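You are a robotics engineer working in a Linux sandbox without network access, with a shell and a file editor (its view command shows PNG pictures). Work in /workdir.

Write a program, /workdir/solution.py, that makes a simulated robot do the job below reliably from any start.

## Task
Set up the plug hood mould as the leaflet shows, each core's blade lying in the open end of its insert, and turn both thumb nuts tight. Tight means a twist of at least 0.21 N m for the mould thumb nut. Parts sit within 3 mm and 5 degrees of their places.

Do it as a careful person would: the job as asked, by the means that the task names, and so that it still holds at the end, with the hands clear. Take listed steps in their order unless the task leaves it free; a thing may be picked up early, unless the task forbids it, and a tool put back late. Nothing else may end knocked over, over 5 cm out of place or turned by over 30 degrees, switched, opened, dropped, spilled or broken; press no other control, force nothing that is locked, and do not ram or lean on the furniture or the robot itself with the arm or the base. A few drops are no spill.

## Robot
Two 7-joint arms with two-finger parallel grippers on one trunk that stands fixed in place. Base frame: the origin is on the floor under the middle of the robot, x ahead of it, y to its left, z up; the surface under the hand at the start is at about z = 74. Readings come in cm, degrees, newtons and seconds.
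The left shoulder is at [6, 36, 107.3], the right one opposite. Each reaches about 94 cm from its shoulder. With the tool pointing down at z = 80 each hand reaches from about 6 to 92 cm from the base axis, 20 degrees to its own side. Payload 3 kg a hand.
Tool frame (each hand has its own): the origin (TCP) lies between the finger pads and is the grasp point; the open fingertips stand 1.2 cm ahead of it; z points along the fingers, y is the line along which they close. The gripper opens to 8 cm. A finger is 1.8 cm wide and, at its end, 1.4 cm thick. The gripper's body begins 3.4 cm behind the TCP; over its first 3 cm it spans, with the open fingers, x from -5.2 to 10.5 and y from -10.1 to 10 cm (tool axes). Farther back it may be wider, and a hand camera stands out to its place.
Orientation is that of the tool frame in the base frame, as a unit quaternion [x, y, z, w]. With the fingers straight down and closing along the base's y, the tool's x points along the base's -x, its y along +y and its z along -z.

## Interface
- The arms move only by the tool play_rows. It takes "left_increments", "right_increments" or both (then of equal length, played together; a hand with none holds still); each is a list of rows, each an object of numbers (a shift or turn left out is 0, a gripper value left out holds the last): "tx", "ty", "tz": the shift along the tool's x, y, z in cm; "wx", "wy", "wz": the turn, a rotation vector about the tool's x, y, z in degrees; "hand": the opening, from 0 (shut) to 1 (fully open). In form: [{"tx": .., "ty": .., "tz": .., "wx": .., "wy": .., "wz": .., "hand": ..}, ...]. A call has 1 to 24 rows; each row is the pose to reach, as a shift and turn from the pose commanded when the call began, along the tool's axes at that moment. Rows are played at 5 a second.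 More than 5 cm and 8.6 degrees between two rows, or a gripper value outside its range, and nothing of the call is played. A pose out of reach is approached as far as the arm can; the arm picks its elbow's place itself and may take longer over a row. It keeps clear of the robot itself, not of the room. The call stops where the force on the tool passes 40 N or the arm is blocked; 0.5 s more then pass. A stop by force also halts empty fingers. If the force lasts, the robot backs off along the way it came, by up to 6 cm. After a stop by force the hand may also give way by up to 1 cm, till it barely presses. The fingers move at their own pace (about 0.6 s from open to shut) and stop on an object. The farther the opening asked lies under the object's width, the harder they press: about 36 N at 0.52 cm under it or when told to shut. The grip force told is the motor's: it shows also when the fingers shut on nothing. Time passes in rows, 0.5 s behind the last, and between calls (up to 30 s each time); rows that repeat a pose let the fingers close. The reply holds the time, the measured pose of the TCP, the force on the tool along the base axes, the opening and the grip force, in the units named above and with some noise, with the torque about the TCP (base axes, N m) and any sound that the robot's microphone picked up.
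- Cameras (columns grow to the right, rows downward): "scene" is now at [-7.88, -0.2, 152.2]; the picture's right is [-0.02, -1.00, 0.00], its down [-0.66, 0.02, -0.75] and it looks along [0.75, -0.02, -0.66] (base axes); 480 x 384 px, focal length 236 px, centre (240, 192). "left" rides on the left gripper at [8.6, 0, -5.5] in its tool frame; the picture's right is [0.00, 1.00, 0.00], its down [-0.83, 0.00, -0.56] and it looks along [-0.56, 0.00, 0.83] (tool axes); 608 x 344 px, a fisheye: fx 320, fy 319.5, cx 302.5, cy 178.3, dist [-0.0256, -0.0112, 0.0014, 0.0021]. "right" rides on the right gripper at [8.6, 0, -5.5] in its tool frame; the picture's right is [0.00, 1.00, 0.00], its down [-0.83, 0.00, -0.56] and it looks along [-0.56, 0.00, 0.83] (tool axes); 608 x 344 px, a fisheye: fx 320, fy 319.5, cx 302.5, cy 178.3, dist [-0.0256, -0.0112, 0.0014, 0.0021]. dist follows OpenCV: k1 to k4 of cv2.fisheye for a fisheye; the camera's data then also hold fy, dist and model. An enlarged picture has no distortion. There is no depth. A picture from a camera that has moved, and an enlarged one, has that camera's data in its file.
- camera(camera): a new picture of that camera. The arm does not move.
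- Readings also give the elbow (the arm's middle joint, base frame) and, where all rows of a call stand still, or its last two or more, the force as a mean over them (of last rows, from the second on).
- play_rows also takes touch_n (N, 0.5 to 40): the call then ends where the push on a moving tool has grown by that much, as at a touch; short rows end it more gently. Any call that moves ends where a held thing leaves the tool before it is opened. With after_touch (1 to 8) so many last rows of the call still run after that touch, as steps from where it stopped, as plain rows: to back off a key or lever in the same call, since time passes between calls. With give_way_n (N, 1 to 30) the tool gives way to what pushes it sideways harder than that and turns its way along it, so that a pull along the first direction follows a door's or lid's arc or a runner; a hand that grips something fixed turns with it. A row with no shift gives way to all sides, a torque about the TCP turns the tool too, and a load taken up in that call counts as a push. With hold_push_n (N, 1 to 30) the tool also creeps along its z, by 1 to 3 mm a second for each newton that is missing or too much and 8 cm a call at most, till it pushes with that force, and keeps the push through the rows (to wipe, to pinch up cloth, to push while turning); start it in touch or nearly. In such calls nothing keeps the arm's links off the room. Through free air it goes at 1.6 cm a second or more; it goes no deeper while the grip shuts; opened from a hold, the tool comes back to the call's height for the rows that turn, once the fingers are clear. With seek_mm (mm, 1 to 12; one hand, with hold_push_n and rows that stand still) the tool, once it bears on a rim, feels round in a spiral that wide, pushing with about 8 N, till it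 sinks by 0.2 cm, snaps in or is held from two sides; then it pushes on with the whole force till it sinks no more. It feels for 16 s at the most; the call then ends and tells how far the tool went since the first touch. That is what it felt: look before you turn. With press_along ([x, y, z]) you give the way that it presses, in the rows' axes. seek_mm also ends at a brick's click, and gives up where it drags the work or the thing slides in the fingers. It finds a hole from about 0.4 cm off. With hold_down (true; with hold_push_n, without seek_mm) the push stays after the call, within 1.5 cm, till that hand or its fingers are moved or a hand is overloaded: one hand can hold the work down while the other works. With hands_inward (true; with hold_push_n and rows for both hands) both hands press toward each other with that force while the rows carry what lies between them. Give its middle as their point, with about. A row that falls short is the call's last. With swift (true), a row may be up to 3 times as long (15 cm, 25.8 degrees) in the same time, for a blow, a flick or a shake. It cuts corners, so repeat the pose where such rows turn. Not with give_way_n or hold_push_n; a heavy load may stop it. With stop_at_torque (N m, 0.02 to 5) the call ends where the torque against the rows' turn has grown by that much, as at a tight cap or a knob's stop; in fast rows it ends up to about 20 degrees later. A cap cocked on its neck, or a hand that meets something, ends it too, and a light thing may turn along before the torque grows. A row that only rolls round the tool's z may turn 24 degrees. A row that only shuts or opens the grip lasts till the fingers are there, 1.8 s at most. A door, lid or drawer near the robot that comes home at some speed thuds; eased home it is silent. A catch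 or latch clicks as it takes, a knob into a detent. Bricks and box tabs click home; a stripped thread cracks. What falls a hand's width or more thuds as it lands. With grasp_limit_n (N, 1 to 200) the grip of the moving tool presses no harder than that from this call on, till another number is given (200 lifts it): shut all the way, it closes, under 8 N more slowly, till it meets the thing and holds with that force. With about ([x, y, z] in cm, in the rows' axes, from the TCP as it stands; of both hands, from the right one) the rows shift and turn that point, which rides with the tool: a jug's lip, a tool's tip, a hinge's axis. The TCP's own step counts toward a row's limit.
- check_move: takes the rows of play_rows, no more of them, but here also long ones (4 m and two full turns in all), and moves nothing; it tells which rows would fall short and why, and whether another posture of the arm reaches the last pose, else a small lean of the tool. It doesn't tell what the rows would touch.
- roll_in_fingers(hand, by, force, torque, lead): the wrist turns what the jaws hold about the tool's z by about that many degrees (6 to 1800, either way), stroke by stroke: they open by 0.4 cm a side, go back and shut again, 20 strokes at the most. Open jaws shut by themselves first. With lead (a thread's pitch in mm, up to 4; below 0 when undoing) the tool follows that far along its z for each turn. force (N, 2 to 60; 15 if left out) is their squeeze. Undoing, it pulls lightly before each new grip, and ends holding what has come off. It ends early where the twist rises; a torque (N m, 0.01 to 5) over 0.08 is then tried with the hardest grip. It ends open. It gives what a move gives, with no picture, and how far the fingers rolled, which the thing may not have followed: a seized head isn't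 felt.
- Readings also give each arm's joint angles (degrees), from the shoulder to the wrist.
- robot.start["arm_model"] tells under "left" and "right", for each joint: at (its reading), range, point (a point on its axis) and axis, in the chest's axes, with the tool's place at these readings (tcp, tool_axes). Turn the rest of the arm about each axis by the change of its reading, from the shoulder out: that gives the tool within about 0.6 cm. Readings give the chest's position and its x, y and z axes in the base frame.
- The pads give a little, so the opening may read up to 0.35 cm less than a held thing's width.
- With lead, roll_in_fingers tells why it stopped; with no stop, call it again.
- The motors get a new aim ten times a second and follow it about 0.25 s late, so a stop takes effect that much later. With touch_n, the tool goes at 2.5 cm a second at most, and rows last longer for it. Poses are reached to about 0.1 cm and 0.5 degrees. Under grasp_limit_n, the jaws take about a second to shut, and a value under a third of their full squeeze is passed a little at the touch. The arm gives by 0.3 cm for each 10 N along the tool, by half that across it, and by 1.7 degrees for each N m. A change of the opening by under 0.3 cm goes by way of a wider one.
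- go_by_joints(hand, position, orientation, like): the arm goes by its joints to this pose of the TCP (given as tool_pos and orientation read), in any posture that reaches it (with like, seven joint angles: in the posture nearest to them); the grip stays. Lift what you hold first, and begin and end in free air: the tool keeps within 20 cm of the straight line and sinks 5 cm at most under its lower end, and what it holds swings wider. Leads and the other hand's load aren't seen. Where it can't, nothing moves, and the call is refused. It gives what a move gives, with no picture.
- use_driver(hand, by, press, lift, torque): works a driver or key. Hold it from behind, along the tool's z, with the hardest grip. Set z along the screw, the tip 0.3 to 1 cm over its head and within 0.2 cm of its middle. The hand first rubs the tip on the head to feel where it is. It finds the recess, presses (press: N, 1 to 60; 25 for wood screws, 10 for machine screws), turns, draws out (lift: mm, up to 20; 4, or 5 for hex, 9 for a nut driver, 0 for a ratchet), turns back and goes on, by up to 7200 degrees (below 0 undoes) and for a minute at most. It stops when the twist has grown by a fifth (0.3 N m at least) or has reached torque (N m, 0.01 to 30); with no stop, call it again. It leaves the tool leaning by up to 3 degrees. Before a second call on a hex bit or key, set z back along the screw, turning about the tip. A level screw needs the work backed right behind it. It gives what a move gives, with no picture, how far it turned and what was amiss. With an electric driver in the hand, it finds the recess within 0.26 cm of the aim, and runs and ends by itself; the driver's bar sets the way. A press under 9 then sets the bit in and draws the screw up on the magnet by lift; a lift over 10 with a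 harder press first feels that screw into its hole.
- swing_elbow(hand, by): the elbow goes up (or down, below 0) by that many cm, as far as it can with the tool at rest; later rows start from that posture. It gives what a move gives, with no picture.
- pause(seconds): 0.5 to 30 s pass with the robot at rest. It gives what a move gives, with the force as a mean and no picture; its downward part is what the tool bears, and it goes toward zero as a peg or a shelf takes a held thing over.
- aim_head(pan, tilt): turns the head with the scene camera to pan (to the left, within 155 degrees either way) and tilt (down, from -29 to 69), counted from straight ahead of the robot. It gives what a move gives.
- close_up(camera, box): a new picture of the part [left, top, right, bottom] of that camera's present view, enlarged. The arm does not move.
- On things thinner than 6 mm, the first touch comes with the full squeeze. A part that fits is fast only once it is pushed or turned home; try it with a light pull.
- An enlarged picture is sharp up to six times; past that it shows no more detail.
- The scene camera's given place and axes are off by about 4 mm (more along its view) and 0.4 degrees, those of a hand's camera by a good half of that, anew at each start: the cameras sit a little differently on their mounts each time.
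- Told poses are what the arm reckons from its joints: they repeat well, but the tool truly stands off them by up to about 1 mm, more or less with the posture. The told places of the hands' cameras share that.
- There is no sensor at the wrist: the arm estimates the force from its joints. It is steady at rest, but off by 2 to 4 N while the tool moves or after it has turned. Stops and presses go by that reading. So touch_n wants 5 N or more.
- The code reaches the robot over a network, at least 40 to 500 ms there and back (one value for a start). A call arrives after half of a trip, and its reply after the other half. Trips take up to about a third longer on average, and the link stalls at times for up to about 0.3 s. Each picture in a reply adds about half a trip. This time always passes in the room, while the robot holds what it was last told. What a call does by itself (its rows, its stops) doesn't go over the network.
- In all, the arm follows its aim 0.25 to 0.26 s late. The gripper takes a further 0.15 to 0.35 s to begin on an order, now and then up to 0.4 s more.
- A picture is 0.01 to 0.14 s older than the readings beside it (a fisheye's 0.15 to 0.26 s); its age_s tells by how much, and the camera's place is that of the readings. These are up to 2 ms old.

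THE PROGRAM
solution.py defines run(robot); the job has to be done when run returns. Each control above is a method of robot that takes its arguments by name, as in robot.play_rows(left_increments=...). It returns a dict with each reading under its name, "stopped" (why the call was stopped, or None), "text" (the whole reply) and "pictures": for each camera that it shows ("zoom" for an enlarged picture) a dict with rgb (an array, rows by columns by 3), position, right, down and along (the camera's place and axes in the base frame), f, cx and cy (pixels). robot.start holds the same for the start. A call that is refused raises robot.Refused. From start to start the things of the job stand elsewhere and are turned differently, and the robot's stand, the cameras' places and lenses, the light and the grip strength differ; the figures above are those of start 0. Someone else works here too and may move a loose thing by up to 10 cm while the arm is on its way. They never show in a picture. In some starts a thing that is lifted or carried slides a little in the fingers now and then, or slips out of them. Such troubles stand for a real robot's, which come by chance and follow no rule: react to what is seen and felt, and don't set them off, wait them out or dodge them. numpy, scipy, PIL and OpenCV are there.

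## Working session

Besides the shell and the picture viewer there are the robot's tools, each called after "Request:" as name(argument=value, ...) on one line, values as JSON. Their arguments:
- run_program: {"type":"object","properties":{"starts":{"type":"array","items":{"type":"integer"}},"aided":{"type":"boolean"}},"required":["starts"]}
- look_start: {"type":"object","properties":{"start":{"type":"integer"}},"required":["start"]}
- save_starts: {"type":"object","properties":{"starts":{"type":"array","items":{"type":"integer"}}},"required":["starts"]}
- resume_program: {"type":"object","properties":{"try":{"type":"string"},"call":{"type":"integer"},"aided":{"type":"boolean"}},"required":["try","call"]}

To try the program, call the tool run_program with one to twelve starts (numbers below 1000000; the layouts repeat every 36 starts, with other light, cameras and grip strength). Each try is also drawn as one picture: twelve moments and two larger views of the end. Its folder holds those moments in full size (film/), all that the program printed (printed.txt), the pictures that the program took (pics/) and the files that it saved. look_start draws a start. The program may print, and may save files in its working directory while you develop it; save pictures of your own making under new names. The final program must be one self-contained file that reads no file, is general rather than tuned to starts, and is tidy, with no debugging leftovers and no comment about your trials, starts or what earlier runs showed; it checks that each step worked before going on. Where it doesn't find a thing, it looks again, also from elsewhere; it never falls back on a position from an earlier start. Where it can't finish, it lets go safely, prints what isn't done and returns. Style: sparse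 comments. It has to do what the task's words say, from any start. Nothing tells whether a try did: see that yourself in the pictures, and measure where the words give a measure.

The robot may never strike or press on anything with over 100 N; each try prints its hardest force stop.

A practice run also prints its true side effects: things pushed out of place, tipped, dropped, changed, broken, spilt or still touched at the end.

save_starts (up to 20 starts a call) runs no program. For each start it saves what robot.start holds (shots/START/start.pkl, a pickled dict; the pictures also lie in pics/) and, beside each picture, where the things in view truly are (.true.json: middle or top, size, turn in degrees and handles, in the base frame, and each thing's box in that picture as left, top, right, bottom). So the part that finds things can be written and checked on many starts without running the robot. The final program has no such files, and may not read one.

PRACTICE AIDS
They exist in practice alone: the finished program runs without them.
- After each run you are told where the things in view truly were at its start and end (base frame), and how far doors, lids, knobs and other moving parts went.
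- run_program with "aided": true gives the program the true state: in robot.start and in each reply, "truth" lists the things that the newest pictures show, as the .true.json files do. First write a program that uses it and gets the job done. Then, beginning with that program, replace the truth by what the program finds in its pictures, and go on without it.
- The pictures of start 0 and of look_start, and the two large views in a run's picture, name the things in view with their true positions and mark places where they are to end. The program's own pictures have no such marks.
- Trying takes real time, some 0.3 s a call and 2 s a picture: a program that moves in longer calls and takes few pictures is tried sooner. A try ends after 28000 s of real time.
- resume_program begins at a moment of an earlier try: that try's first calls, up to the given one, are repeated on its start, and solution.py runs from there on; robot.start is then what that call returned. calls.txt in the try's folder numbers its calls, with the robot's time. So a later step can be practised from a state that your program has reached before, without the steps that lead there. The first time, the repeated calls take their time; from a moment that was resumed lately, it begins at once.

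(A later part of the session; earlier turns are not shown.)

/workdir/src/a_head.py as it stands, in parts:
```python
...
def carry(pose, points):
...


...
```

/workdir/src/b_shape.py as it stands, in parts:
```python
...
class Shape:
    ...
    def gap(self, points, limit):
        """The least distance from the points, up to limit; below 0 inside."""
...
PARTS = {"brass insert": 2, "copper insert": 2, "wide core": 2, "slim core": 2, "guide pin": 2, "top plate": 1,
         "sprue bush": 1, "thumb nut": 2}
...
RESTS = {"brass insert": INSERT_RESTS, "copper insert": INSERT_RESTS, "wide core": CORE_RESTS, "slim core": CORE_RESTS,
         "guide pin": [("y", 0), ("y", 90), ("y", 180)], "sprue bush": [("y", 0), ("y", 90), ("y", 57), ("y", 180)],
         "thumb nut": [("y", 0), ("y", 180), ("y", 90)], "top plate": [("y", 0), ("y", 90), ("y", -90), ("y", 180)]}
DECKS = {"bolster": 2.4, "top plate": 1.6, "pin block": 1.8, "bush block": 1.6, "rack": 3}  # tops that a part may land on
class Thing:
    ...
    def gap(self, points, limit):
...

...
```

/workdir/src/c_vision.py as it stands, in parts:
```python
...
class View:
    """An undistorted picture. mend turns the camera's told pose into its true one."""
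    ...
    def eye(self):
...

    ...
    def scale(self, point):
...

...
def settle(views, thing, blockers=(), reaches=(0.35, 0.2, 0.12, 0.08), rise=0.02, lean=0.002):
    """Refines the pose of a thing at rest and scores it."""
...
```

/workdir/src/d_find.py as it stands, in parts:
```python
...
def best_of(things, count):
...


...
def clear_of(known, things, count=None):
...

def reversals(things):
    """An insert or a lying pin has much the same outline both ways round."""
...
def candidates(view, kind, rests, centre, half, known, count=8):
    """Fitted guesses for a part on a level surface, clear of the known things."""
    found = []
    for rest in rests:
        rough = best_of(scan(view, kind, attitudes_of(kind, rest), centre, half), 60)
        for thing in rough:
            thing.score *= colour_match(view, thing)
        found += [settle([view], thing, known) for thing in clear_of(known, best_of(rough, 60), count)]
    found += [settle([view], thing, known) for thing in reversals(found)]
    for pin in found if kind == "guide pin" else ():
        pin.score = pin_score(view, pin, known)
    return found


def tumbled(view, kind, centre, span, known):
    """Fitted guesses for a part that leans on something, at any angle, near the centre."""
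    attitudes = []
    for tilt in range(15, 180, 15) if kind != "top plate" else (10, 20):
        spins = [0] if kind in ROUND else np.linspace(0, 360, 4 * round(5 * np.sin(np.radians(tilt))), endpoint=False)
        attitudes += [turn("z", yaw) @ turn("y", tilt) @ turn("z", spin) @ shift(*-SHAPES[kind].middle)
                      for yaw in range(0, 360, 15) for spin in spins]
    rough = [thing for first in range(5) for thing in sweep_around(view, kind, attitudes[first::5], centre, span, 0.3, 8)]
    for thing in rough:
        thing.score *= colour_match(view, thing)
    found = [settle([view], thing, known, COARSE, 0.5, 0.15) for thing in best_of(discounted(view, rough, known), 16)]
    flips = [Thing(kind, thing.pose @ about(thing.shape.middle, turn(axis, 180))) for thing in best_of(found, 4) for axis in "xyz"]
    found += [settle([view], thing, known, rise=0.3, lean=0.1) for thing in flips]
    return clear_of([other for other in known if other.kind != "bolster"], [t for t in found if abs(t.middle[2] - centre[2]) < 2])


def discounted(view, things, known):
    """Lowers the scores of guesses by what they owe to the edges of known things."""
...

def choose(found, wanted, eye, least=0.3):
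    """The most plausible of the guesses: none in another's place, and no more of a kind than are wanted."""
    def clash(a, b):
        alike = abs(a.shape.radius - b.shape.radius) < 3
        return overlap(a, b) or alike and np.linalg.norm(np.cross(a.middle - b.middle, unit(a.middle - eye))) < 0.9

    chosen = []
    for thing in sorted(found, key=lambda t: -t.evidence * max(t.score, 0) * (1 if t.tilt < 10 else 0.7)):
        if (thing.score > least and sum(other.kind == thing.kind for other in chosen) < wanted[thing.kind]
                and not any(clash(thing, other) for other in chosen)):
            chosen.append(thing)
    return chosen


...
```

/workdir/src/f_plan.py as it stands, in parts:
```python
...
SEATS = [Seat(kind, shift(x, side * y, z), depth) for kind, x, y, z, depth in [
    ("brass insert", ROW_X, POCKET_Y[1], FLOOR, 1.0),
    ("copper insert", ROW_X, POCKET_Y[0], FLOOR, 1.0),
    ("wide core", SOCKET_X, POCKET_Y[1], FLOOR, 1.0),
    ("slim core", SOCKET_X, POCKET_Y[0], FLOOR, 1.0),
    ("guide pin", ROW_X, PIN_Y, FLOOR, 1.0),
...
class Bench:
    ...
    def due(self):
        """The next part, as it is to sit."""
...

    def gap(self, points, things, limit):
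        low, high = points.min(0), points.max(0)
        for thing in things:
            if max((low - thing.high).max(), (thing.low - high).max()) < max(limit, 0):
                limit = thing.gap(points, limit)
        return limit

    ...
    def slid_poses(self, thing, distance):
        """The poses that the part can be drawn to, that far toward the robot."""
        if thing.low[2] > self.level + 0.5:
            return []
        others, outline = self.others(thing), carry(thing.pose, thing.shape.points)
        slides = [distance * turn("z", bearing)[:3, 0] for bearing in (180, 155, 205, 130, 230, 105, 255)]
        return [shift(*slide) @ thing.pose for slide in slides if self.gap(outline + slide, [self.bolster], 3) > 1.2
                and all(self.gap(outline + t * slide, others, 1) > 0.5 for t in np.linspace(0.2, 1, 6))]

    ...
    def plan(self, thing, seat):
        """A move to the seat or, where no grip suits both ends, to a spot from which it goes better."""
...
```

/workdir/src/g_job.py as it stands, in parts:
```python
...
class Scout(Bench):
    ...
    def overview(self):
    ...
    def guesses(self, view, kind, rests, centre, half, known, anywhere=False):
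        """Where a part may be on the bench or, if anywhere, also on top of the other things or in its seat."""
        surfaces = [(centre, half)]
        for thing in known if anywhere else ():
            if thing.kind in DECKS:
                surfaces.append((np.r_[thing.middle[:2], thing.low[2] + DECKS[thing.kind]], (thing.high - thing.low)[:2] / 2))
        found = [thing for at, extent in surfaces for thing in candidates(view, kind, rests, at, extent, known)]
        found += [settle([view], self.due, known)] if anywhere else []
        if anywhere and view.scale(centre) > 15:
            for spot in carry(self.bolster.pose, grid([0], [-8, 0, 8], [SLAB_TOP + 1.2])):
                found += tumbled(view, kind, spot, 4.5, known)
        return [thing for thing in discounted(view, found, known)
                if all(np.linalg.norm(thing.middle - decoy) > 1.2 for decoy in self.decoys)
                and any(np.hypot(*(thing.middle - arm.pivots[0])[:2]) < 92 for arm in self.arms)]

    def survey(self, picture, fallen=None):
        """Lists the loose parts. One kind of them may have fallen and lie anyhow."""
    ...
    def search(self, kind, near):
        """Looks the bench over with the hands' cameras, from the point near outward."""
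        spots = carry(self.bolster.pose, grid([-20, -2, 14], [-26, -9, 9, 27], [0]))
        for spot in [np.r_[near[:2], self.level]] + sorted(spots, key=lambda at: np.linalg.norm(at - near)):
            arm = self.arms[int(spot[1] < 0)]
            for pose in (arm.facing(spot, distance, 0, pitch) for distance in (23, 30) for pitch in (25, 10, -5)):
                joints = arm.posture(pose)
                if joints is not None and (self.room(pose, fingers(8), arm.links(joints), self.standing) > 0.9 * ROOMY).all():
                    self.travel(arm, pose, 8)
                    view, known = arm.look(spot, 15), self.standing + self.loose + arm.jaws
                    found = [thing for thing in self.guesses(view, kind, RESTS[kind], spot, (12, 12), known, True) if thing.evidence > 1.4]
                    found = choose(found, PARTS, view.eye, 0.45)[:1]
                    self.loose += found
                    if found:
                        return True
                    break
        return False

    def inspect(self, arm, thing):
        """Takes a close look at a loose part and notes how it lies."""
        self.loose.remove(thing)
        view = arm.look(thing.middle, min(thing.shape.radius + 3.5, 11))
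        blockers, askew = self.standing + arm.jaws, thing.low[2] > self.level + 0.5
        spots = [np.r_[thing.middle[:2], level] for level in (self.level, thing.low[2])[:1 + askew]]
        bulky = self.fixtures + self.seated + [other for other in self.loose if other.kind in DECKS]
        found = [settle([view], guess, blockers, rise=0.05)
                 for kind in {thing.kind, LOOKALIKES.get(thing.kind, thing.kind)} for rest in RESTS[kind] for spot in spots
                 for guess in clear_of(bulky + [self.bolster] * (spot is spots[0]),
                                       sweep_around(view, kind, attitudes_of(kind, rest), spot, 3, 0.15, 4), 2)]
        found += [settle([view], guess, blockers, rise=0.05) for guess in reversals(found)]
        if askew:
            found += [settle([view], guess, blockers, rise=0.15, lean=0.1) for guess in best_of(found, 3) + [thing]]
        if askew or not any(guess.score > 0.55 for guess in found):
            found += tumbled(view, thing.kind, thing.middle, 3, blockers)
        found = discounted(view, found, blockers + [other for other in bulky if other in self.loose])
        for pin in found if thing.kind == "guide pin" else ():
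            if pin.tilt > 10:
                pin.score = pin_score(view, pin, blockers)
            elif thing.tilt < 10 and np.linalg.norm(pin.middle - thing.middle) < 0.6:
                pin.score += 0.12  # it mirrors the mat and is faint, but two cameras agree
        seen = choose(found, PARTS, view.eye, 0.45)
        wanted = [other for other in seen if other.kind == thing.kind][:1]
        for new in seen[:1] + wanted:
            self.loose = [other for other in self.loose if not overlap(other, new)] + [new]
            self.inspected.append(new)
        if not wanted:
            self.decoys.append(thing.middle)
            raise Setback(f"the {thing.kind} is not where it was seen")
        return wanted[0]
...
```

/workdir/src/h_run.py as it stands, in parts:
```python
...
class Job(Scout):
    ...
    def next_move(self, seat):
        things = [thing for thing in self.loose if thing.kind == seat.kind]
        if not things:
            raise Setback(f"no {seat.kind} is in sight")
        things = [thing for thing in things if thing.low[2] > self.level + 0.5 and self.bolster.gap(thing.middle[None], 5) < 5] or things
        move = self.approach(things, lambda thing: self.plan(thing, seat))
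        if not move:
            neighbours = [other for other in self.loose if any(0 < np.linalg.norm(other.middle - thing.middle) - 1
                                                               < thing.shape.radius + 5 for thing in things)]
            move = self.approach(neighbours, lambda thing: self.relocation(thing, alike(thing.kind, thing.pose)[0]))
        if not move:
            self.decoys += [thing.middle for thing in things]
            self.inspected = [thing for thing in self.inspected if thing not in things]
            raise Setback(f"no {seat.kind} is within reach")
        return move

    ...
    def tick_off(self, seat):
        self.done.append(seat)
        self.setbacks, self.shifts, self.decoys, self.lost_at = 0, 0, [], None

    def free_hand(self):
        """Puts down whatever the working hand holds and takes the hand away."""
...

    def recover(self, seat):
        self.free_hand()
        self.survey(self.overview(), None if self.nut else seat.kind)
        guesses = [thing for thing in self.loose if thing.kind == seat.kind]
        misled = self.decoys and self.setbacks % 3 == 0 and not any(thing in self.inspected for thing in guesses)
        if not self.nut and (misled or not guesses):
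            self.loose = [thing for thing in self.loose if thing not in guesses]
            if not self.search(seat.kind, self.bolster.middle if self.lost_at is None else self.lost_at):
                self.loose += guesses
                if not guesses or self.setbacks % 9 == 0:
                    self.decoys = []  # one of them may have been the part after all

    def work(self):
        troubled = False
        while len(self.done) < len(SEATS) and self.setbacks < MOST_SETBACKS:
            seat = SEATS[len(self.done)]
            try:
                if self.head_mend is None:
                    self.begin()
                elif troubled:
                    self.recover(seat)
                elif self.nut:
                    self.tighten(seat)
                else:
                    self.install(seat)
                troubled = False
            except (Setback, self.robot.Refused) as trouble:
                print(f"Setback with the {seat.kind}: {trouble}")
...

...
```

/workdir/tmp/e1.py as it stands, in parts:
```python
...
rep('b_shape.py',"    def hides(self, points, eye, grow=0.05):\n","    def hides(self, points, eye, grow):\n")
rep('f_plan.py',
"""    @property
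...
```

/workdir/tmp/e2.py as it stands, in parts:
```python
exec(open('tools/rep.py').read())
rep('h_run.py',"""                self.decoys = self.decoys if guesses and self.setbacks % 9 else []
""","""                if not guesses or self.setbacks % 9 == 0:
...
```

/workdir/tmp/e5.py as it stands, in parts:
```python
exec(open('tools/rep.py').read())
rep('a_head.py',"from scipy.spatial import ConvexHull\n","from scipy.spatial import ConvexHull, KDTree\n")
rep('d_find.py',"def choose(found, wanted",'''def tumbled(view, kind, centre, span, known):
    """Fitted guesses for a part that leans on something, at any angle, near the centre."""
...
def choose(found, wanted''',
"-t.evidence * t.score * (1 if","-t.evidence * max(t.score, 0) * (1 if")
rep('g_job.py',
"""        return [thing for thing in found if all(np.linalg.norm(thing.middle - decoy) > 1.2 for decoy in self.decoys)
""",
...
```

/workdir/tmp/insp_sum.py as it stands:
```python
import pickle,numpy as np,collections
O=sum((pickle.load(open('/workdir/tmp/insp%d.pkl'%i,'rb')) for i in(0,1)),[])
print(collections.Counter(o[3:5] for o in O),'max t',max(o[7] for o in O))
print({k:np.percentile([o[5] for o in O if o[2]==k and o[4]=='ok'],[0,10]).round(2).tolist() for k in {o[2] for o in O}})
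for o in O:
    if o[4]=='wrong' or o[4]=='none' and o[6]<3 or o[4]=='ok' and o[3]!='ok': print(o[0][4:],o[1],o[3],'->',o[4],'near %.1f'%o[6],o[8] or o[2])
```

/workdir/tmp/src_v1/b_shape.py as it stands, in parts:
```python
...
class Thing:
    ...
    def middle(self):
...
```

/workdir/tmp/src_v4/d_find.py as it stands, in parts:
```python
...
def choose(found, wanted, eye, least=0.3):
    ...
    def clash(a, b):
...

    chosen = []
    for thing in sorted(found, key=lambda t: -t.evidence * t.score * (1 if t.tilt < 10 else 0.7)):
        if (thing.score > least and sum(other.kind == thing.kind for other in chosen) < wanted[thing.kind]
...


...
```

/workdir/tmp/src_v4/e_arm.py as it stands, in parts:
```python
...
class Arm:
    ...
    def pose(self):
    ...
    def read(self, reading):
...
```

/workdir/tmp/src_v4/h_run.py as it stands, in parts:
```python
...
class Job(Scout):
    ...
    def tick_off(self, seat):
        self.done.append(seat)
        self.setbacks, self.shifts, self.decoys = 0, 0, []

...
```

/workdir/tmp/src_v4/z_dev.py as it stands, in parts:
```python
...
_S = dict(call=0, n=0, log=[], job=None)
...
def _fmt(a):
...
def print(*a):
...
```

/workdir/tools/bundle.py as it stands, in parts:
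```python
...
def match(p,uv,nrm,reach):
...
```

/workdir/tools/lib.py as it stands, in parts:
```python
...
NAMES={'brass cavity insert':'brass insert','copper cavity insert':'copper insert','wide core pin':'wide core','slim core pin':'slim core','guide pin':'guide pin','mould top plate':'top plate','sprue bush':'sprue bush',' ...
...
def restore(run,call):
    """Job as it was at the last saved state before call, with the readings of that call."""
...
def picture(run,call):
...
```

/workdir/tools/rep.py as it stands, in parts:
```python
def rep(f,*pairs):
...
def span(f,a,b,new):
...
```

View /workdir/tmp/m.png

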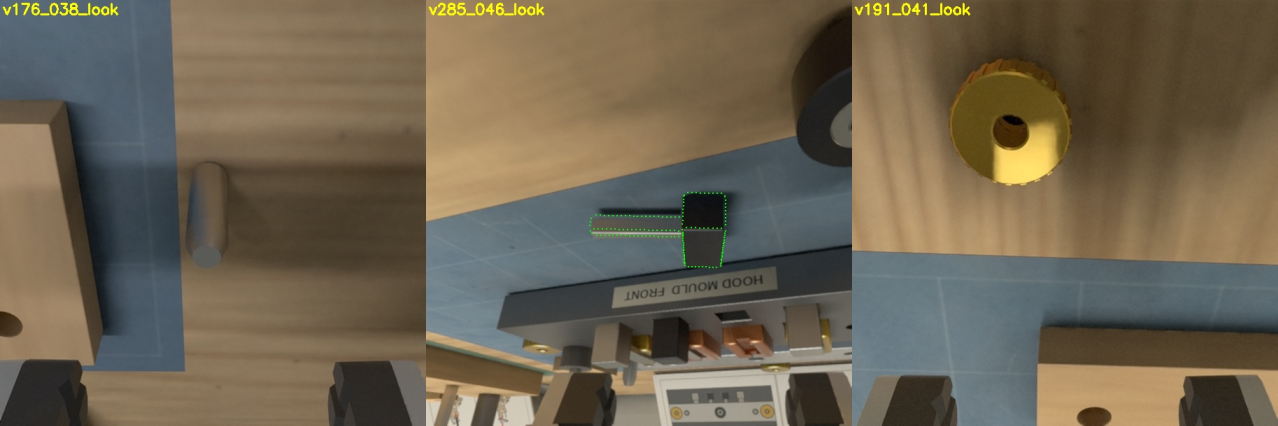

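```bash
cd /workdir && cat > tmp/e6.py <<'E'
exec(open('tools/rep.py').read())
rep('d_find.py',
"""    return clear_of([other for other in known if other.kind != "bolster"], [t for t in found if abs(t.middle[2] - centre[2]) < 2])
""",
"""    return [thing for thing in clear_of([other for other in known if other.kind != "bolster"], found)
            if abs(thing.middle[2] - centre[2]) < 2 and any(other.gap(carry(thing.pose, thing.shape.corners), 1) < 0.5 for other in known)]
""",
"""    for tilt in range(15, 180, 15) if kind != "top plate" else (10, 20):
""","""    for tilt in range(15, 180, 15):
""")
span('g_job.py',"        found += [settle([view], guess, blockers, rise=0.05) for guess in reversals(found)]","        for pin in found if",
'''        found += [settle([view], guess, blockers, rise=0.05) for guess in reversals(found)]
        found.append(settle([view], thing, blockers, (0.15, 0.1, 0.08), 0.05))
        if askew:
            found += [settle([view], guess, blockers, rise=0.15, lean=0.1) for guess in best_of(found, 3) + [thing]]
        if thing.kind != "top plate" and (askew or best_of(found, 1)[0].score < 0.55):
            found += tumbled(view, thing.kind, thing.middle, 3.5, blockers + self.loose)
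        found = discounted(view, found, blockers + [other for other in self.loose if other.kind in DECKS])
''')
rep('g_job.py',"        if anywhere and view.scale(centre) > 15:\n","        if anywhere and kind != \"top plate\" and view.scale(centre) > 15:\n")
E
python3 tmp/e6.py; export OMP_NUM_THREADS=1; (python3 tmp/insp.py 0 019,020,021 & python3 tmp/insp.py 1 019,020,021; wait); python3 tmp/insp_sum.py | grep -v "start114.*> ok"
```

```text
Counter({('ok', 'ok'): 236, ('none', 'ok'): 24, ('none', 'none'): 15, ('wrong', 'wrong'): 7, ('wrong', 'none'): 4, ('wrong', 'ok'): 2}) max t 2.0413272380828857
{'slim core': [0.69, 0.78], 'sprue bush': [0.63, 0.66], 'copper insert': [0.64, 0.67], 'top plate': [0.89, 0.9], 'wide core': [0.67, 0.7], 'brass insert': [0.65, 0.67], 'thumb nut': [0.57, 0.63], 'guide pin': [0.47, 0.62]}
start45 176 none -> ok near 0.0 guide pin[75.71 21.09 76.07] h0 t0 s0.75 e3.8 {0.01 -0.01 -0.03 h0 T0}
start118 160 none -> ok near 0.1 guide pin[52.93  2.37 76.15] h0 t0 s0.55 e1.9 {0.03 -0.03 0.05 h0 T0}
start123 217 none -> none near 1.4 guide pin
start134 177 none -> ok near 0.2 guide pin[53.3  14.66 76.05] h0 t0 s0.53 e1.7 {-0.00 -0.04 -0.05 h0 T0}
start134 216 none -> ok near 0.2 guide pin[53.28 14.65 76.06] h0 t0 s0.55 e1.9 {-0.02 -0.05 -0.04 h0 T0}
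start140 68 wrong -> wrong near 4.2 brass insert[64.35  4.45 77.02] h175 t62 s0.51 e5.2 {WRONG 0.05 0.15 0.22 h0 T29}
start140 71 wrong -> wrong near 3.6 brass insert[64.13  4.03 77.33] h-180 t75 s0.68 e10.6 {WRONG -0.17 -0.27 0.53 h0 T29}
start140 101 wrong -> wrong near 4.2 brass insert[64.58  3.72 78.42] h-7 t83 s0.51 e5.0 {WRONG 0.28 -0.58 1.62 h0 T29}
start140 119 wrong -> wrong near 4.2 brass insert[64.33  4.43 76.99] h176 t62 s0.48 e4.6 {WRONG 0.03 0.13 0.19 h0 T29}
start140 137 wrong -> wrong near 4.2 brass insert[64.31  3.95 77.07] h-179 t64 s0.55 e8.4 {WRONG 0.01 -0.35 0.27 h0 T29}
start140 140 wrong -> wrong near 1.6 brass insert[64.92  4.06 76.89] h84 t29 s0.63 e3.2 {WRONG 0.62 -0.24 0.09 h0 T29}
start140 143 wrong -> ok near 0.4 brass insert[64.3   4.35 76.77] h0 t28 s0.65 e11.3 {0.00 0.05 -0.03 h0 T29}
start140 341 none -> none near 1.4 guide pin
start140 379 wrong -> wrong near 36.1 guide pin[ 83.83 -39.03  76.07] h-0 t0 s0.49 e0.5 {WRONG 19.53 -29.83 -1.43 h0 T0}
start61 205 none -> none near 1.4 guide pin
start124 172 wrong -> ok near 0.1 guide pin[57.52 10.82 76.09] h0 t0 s0.59 e2.3 {0.02 -0.08 -0.01 h0 T0}
start136 242 none -> none near 1.5 guide pin
```

```bash
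cd /workdir && cat > tmp/e7.py <<'E'
exec(open('tools/rep.py').read())
rep('d_find.py',"""        if (thing.score > least and sum(other.kind == thing.kind for other in chosen) < wanted[thing.kind]
""","""        if (thing.score > least and thing.evidence > 1 and sum(other.kind == thing.kind for other in chosen) < wanted[thing.kind]
""","-t.evidence * max(t.score, 0) * (1 if","-t.evidence * t.score * (1 if")
rep('g_job.py',"""                    found = [thing for thing in self.guesses(view, kind, RESTS[kind], spot, (12, 12), known, True) if thing.evidence > 1.4]
                    found = choose(found, PARTS, view.eye, 0.45)[:1]
""","""                    found = choose(self.guesses(view, kind, RESTS[kind], spot, (12, 12), known, True), PARTS, view.eye, 0.45)[:1]
""")
rep('h_run.py',"self.setbacks, self.shifts, self.decoys, self.lost_at = 0, 0, [], None","self.setbacks, self.shifts, self.decoys = 0, 0, []")
span('h_run.py',"    def recover(self","    def work(",'''    def recover(self, seat):
        """Looks the bench over again, with the hands' cameras too where a part is missing or doubtful."""
        self.free_hand()
        self.survey(self.overview(), None if self.nut else seat.kind)
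        guesses = [thing for thing in self.loose if thing.kind == seat.kind]
        doubtful = [thing for thing in guesses if thing not in self.inspected and (thing.score < 0.48 or len(self.decoys) > 1)]
        missing = sum(other.kind == seat.kind for other in SEATS[len(self.done):]) > len(guesses) - len(doubtful)
        if missing and not self.nut and (self.setbacks % 2 or not guesses):
            self.loose = [thing for thing in self.loose if thing not in doubtful]
            if not self.search(seat.kind, self.bolster.middle if self.lost_at is None else self.lost_at):
                self.loose += doubtful
                if not guesses or self.setbacks % 9 == 0:
                    self.decoys = []  # one of them may have been the part after all

''')
E
python3 tmp/e7.py; cat > tmp/fp.py <<'E'
exec(open('tools/lib.py').read())
import re
out=[]
runs=[r[5:] for p in ('019','020','021') for r in sorted(glob.glob('runs/%s_*'%p))]
for n,run in list(enumerate(runs))[int(sys.argv[1])::2]:
    L=open(f'runs/{run}/trace.txt').read().split('\n')
    for i,l in enumerate(L):
        m=re.match(r'#(\d+) (seat|look) \[?([a-z ]+)\[',l)
        if not m or m[2]=='look' and 'inspect' in L[i+1][:20] or m[2]=='seat' and n%6>1: continue
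        c=int(m[1]); j=restore(run,c if m[2]=='seat' else c-1); side=j.log[c-1][1]['camera']
        if side=='scene': continue
        arm=j.arms[side=='right']; p=picture(run,c); _S['truth']=j.log[c-1][2].get('truth')
        if m[2]=='seat' and not os.path.exists(f'runs/{run}/state_{c:03d}.pkl'): continue
        view=View(dict(p,position=p['position']+arm.offset),arm.mend); kind=j.due.kind
        ray=view.pose[:3,:3]@np.r_[(view.size/2-view.centre)/view.focal,1]; spot=view.eye+ray*(j.level-view.eye[2])/ray[2]
        T=[t for t in _S['truth'] if t['name'] in NAMES]
        j.loose=[t for t in j.loose if any(np.linalg.norm(t.middle-u['centre'])<1 for u in T) and (m[2]=='seat' or t.kind!=kind)]
        known=j.standing+j.loose+arm.jaws; t0=time.time()
        G=choose(j.guesses(view,kind,RESTS[kind],spot,(12,12),known,True),PARTS,view.eye,.3)
        out.append((run,c,m[2],kind,[(g.score,g.evidence,_fmt(g),j.bolster.gap(g.middle[None],9)) for g in G],time.time()-t0))
pickle.dump(out,open('tmp/fp%s.pkl'%sys.argv[1],'wb'))
E
cat > tmp/fp_sum.py <<'E'
import pickle,numpy as np,collections
O=sum((pickle.load(open('/workdir/tmp/fp%d.pkl'%i,'rb')) for i in(0,1)),[])
print(collections.Counter(o[2] for o in O),'t',np.percentile([o[5] for o in O],[50,100]).round(1))
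for o in sorted(O,key=lambda o:o[2:4]):
    for g in o[4]:
        true='{' in g[2] and 'WRONG' not in g[2]
        if g[0]>.44 or true: print(o[0][9:],o[1],o[2],'TRUE' if true else 'false',g[2].split('{')[0],'gap %.1f'%g[3])
E
export OMP_NUM_THREADS=1; (timeout 560 python3 tmp/fp.py 0 & timeout 560 python3 tmp/fp.py 1; wait); python3 tmp/fp_sum.py | head -50
```

```text
Counter({'seat': 148, 'look': 32}) t [2. 6.]
132 63 look false brass insert[62.57 -7.01 79.52] h-155 t84 s0.55 e4.0  gap 3.1
132 68 look false brass insert[66.8  19.56 74.98] h1 t180 s0.49 e3.2  gap 8.0
123 231 look false guide pin[ 86.52 -17.23  74.54] h90 t90 s0.46 e2.3  gap 9.0
134 228 look TRUE guide pin[53.38 14.7  76.07] h0 t0 s0.62 e3.3  gap 6.1
134 230 look TRUE guide pin[53.39 14.53 76.07] h0 t0 s0.62 e4.1  gap 6.0
140 355 look false guide pin[ 77.58 -18.32  74.57] h-2 t90 s0.56 e1.6  gap 9.0
140 376 look false guide pin[ 72.98 -40.18  79.02] h0 t0 s0.44 e1.3  gap 9.0
140 376 look false guide pin[ 65.96 -13.66  77.74] h-2 t83 s0.45 e1.7  gap 1.4
61 219 look false guide pin[64.1   1.88 76.97] h-180 t90 s0.46 e2.6  gap 0.6
61 267 look TRUE guide pin[66.8  19.47 74.57] h-158 t90 s0.68 e5.6  gap 8.0
129 186 look TRUE guide pin[70.3  -1.85 76.1 ] h-0 t0 s0.41 e1.2  gap 2.8
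129 316 look false guide pin[63.26  0.05 78.17] h0 t102 s0.48 e2.1  gap 1.8
129 318 look false guide pin[64.42 -4.84 77.73] h-22 t94 s0.55 e1.8  gap 1.3
122 49 seat false brass insert[ 64.29 -14.09  75.96] h-179 t177 s0.65 e3.0  gap -0.5
122 91 seat false copper insert[ 64.29 -10.58  76.1 ] h-0 t173 s0.64 e3.0  gap -0.3
36 184 seat false guide pin[68.89 -4.56 77.16] h2 t84 s0.45 e1.8  gap 0.7
110 193 seat false guide pin[ 64.41 -26.58  76.11] h0 t0 s0.61 e1.4  gap 3.0
134 175 seat false guide pin[67.1  -5.59 77.43] h-77 t100 s0.61 e1.7  gap 1.1
134 175 seat false guide pin[65.01  0.99 79.2 ] h-60 t67 s0.52 e1.9  gap 2.8
134 204 seat false guide pin[ 64.33 -19.91  76.07] h-0 t0 s0.63 e1.9  gap 6.5
37 248 seat false guide pin[63.89  2.33 77.26] h-8 t90 s0.45 e1.6  gap 0.8
136 190 seat false guide pin[68.63  9.25 77.3 ] h46 t24 s0.52 e1.7  gap 0.9
136 190 seat false guide pin[74.58  4.51 75.76] h-59 t73 s0.48 e1.8  gap 2.1
110 141 seat false slim core[67.79 -7.12 77.84] h96 t143 s0.52 e4.0  gap 1.5
59 151 seat false wide core[67.75 -4.45 77.77] h-95 t36 s0.53 e3.0  gap 1.4
110 126 seat false wide core[ 65.79 -15.69  77.45] h6 t83 s0.50 e3.6  gap 1.0
120 145 seat false wide core[ 65.49 -14.65  76.67] h-179 t19 s0.45 e3.6  gap 0.3
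114 161 seat false wide core[ 52.83 -23.2   74.87] h11 t90 s0.62 e8.4  gap 5.7
134 129 seat false wide core[64.28 -5.01 77.88] h160 t64 s0.54 e4.1  gap 1.5
37 128 seat false wide core[62.26 -4.76 76.7 ] h-1 t176 s0.58 e3.1  gap 0.3
112 106 seat false wide core[ 50.56 -11.78  74.79] h90 t90 s0.63 e2.3  gap 7.8
```

```bash
cd /workdir && cat > tmp/e8.py <<'E'
exec(open('tools/rep.py').read())
rep('d_find.py',"def choose(found, wanted",'''def convincing(thing):
    return thing.evidence > (5 if thing.kind != "guide pin" else 2.4 if thing.tilt > 10 else 1.2)


def choose(found, wanted''')
rep('g_job.py',"""        return [thing for thing in discounted(view, found, known)
                if all(""","""        return [thing for thing in discounted(view, found, known) if (convincing(thing) or not self.perched(thing))
                and all(""",
"seen = choose(found, PARTS, view.eye, 0.45)","seen = choose([guess for guess in found if convincing(guess)], PARTS, view.eye, 0.45)",
"self.standing + arm.jaws, thing.low[2] > self.level + 0.5","self.standing + arm.jaws, self.perched(thing)")
rep('f_plan.py',"""    def gap(self, points, things, limit):
""","""    def perched(self, thing):
        return thing.low[2] > self.level + 0.5

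    def gap(self, points, things, limit):
""","        if thing.low[2] > self.level + 0.5:\n","        if self.perched(thing):\n")
rep('h_run.py',"if thing.low[2] > self.level + 0.5 and","if self.perched(thing) and")
E
python3 tmp/e8.py; grep -h "^#3\(11\|18\) look" runs/021_start129/trace.txt | cut -c1-120; python3 tools/mont.py tmp/m.png 2 0.9 runs/021_start129/v311_*look.jpg runs/021_start129/v318_*look.jpg; export OMP_NUM_THREADS=1; (python3 tmp/insp.py 0 019,020,021 & python3 tmp/insp.py 1 019,020,021; wait); python3 tmp/insp_sum.py | grep -v "> ok"
```

```text
#311 look [guide pin[70.28 -1.87 76.09] h0 t0 s0.48 e2.0 {0.08 -0.07 -0.01 h0 T0}; guide pin[ 75.33 -19.3   76.2 ] h91 t
#318 look [guide pin[70.27 -1.84 76.09] h-0 t0 s0.53 e3.2 {0.07 -0.04 -0.01 h0 T0}; guide pin[74.7  10.85 76.19] h1 t90 
Counter({('ok', 'ok'): 236, ('none', 'ok'): 24, ('none', 'none'): 15, ('wrong', 'none'): 8, ('wrong', 'wrong'): 3, ('wrong', 'ok'): 2}) max t 2.0661511421203613
{'wide core': [0.67, 0.7], 'guide pin': [0.47, 0.62], 'slim core': [0.69, 0.78], 'thumb nut': [0.57, 0.63], 'copper insert': [0.64, 0.67], 'top plate': [0.89, 0.9], 'sprue bush': [0.63, 0.66], 'brass insert': [0.65, 0.67]}
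start123 217 none -> none near 1.4 guide pin
start140 68 wrong -> wrong near 4.2 brass insert[64.35  4.45 77.02] h175 t62 s0.51 e5.2 {WRONG 0.05 0.15 0.22 h0 T29}
start140 71 wrong -> wrong near 3.6 brass insert[64.13  4.03 77.33] h-180 t75 s0.68 e10.6 {WRONG -0.17 -0.27 0.53 h0 T29}
start140 137 wrong -> wrong near 4.2 brass insert[64.31  3.95 77.07] h-179 t64 s0.55 e8.4 {WRONG 0.01 -0.35 0.27 h0 T29}
start140 140 wrong -> none near 1.6 brass insert
start140 341 none -> none near 1.4 guide pin
start61 205 none -> none near 1.4 guide pin
start136 242 none -> none near 1.5 guide pin
```

View /workdir/tmp/m.png

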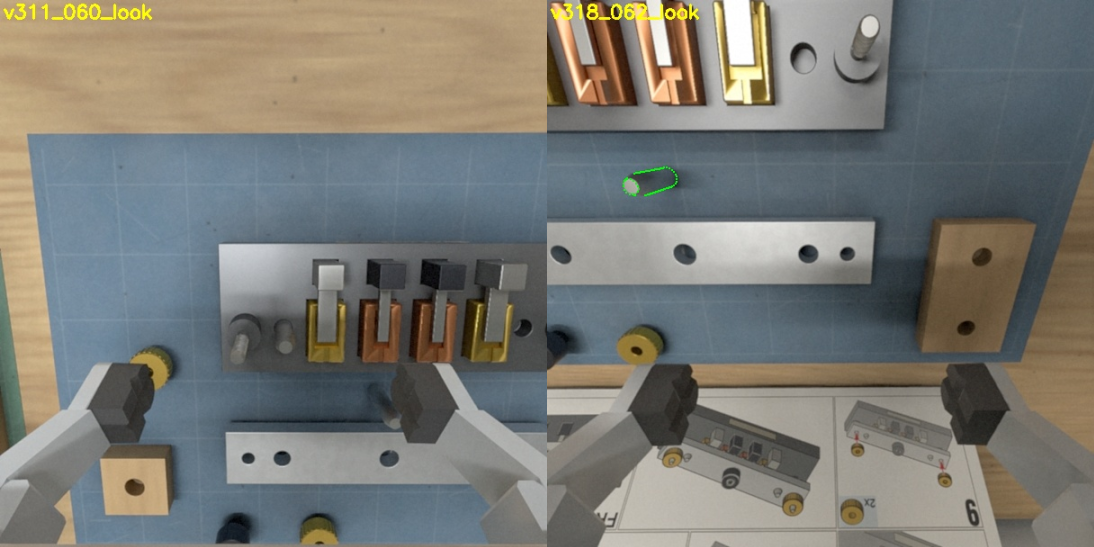

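```bash
cd /workdir && cat > tmp/t5.py <<'E'
exec(open('tools/lib.py').read())
def at(run,c):
    j=restore(run,c-1); arm=j.arms[j.log[c-1][1]['camera']=='right']; p=picture(run,c); _S['truth']=j.log[c-1][2].get('truth')
    view=View(dict(p,position=p['position']+arm.offset),arm.mend); arm.look=lambda *a:view
    j.loose=[t for t in j.loose if t.kind!=j.due.kind]; return j,arm,view
for run,c,spot in(('021_start129',318,(77,8,74)),('021_start140',68,(64.3,4.3,74)),('021_start140',101,(64.3,4.3,74))):
    j,arm,view=at(run,c); kind=j.due.kind
    G=choose(j.guesses(view,kind,RESTS[kind],np.array(spot,float),(12,12),j.standing+j.loose+arm.jaws,True),PARTS,view.eye,.3); print(_fmt(G))
for c in(71,75,119,137,140,143):
    j,arm,view=at(run,c); j.loose.append(G[0])
    try: r=j.inspect(arm,G[0]); print(c,_fmt(r))
    except Setback: print(c,None)
print(_fmt(j.plan(r,SEATS[1])))
E
OMP_NUM_THREADS=1 python3 tmp/t5.py
```

```text
[guide pin[70.29 -1.91 76.1 ] h0 t0 s0.42 e2.0 {0.09 -0.11 -0.00 h0 T0}; guide pin[88.03  4.68 74.6 ] h-90 t90 s0.30 e2.5 {WRONG 17.83 6.48 -1.50 h0 T0}]
[brass insert[64.22  4.25 76.96] h-0 t27 s0.70 e11.8 {-0.08 -0.05 0.16 h0 T29}]
[brass insert[64.25  4.26 76.9 ] h-0 t28 s0.69 e11.8 {-0.05 -0.04 0.10 h0 T29}]
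71 brass insert[64.26  4.28 76.91] h0 t28 s0.73 e14.4 {-0.04 -0.02 0.11 h0 T29}
75 brass insert[64.33  4.11 76.7 ] h0 t31 s0.51 e5.6 {0.03 -0.19 -0.10 h0 T29}
119 brass insert[64.25  4.24 76.9 ] h-0 t28 s0.69 e11.5 {-0.05 -0.06 0.10 h0 T29}
137 brass insert[64.33  4.25 76.79] h0 t26 s0.50 e7.6 {0.03 -0.05 -0.01 h0 T29}
140 brass insert[64.35  4.27 76.94] h1 t26 s0.70 e6.6 {0.05 -0.03 0.14 h0 T29}
143 brass insert[64.3   4.35 76.76] h0 t29 s0.66 e11.4 {0.00 0.05 -0.04 h0 T29}
Move(left c3.30 w4.0 hc1.0 open6.2/5.2 pick y-90 l36 end y-90 l7 SEAT sl0 at[0.  1.2 2.2])
```

```bash
cd /workdir && python3 - <<'E'
exec(open('tools/rep.py').read())
rep('g_job.py',"known, True), PARTS, view.eye, 0.45)[:1]","known, True), PARTS, view.eye, 0.4)[:1]")
E
tools/build.sh dev
```

```text
1981 lines
```

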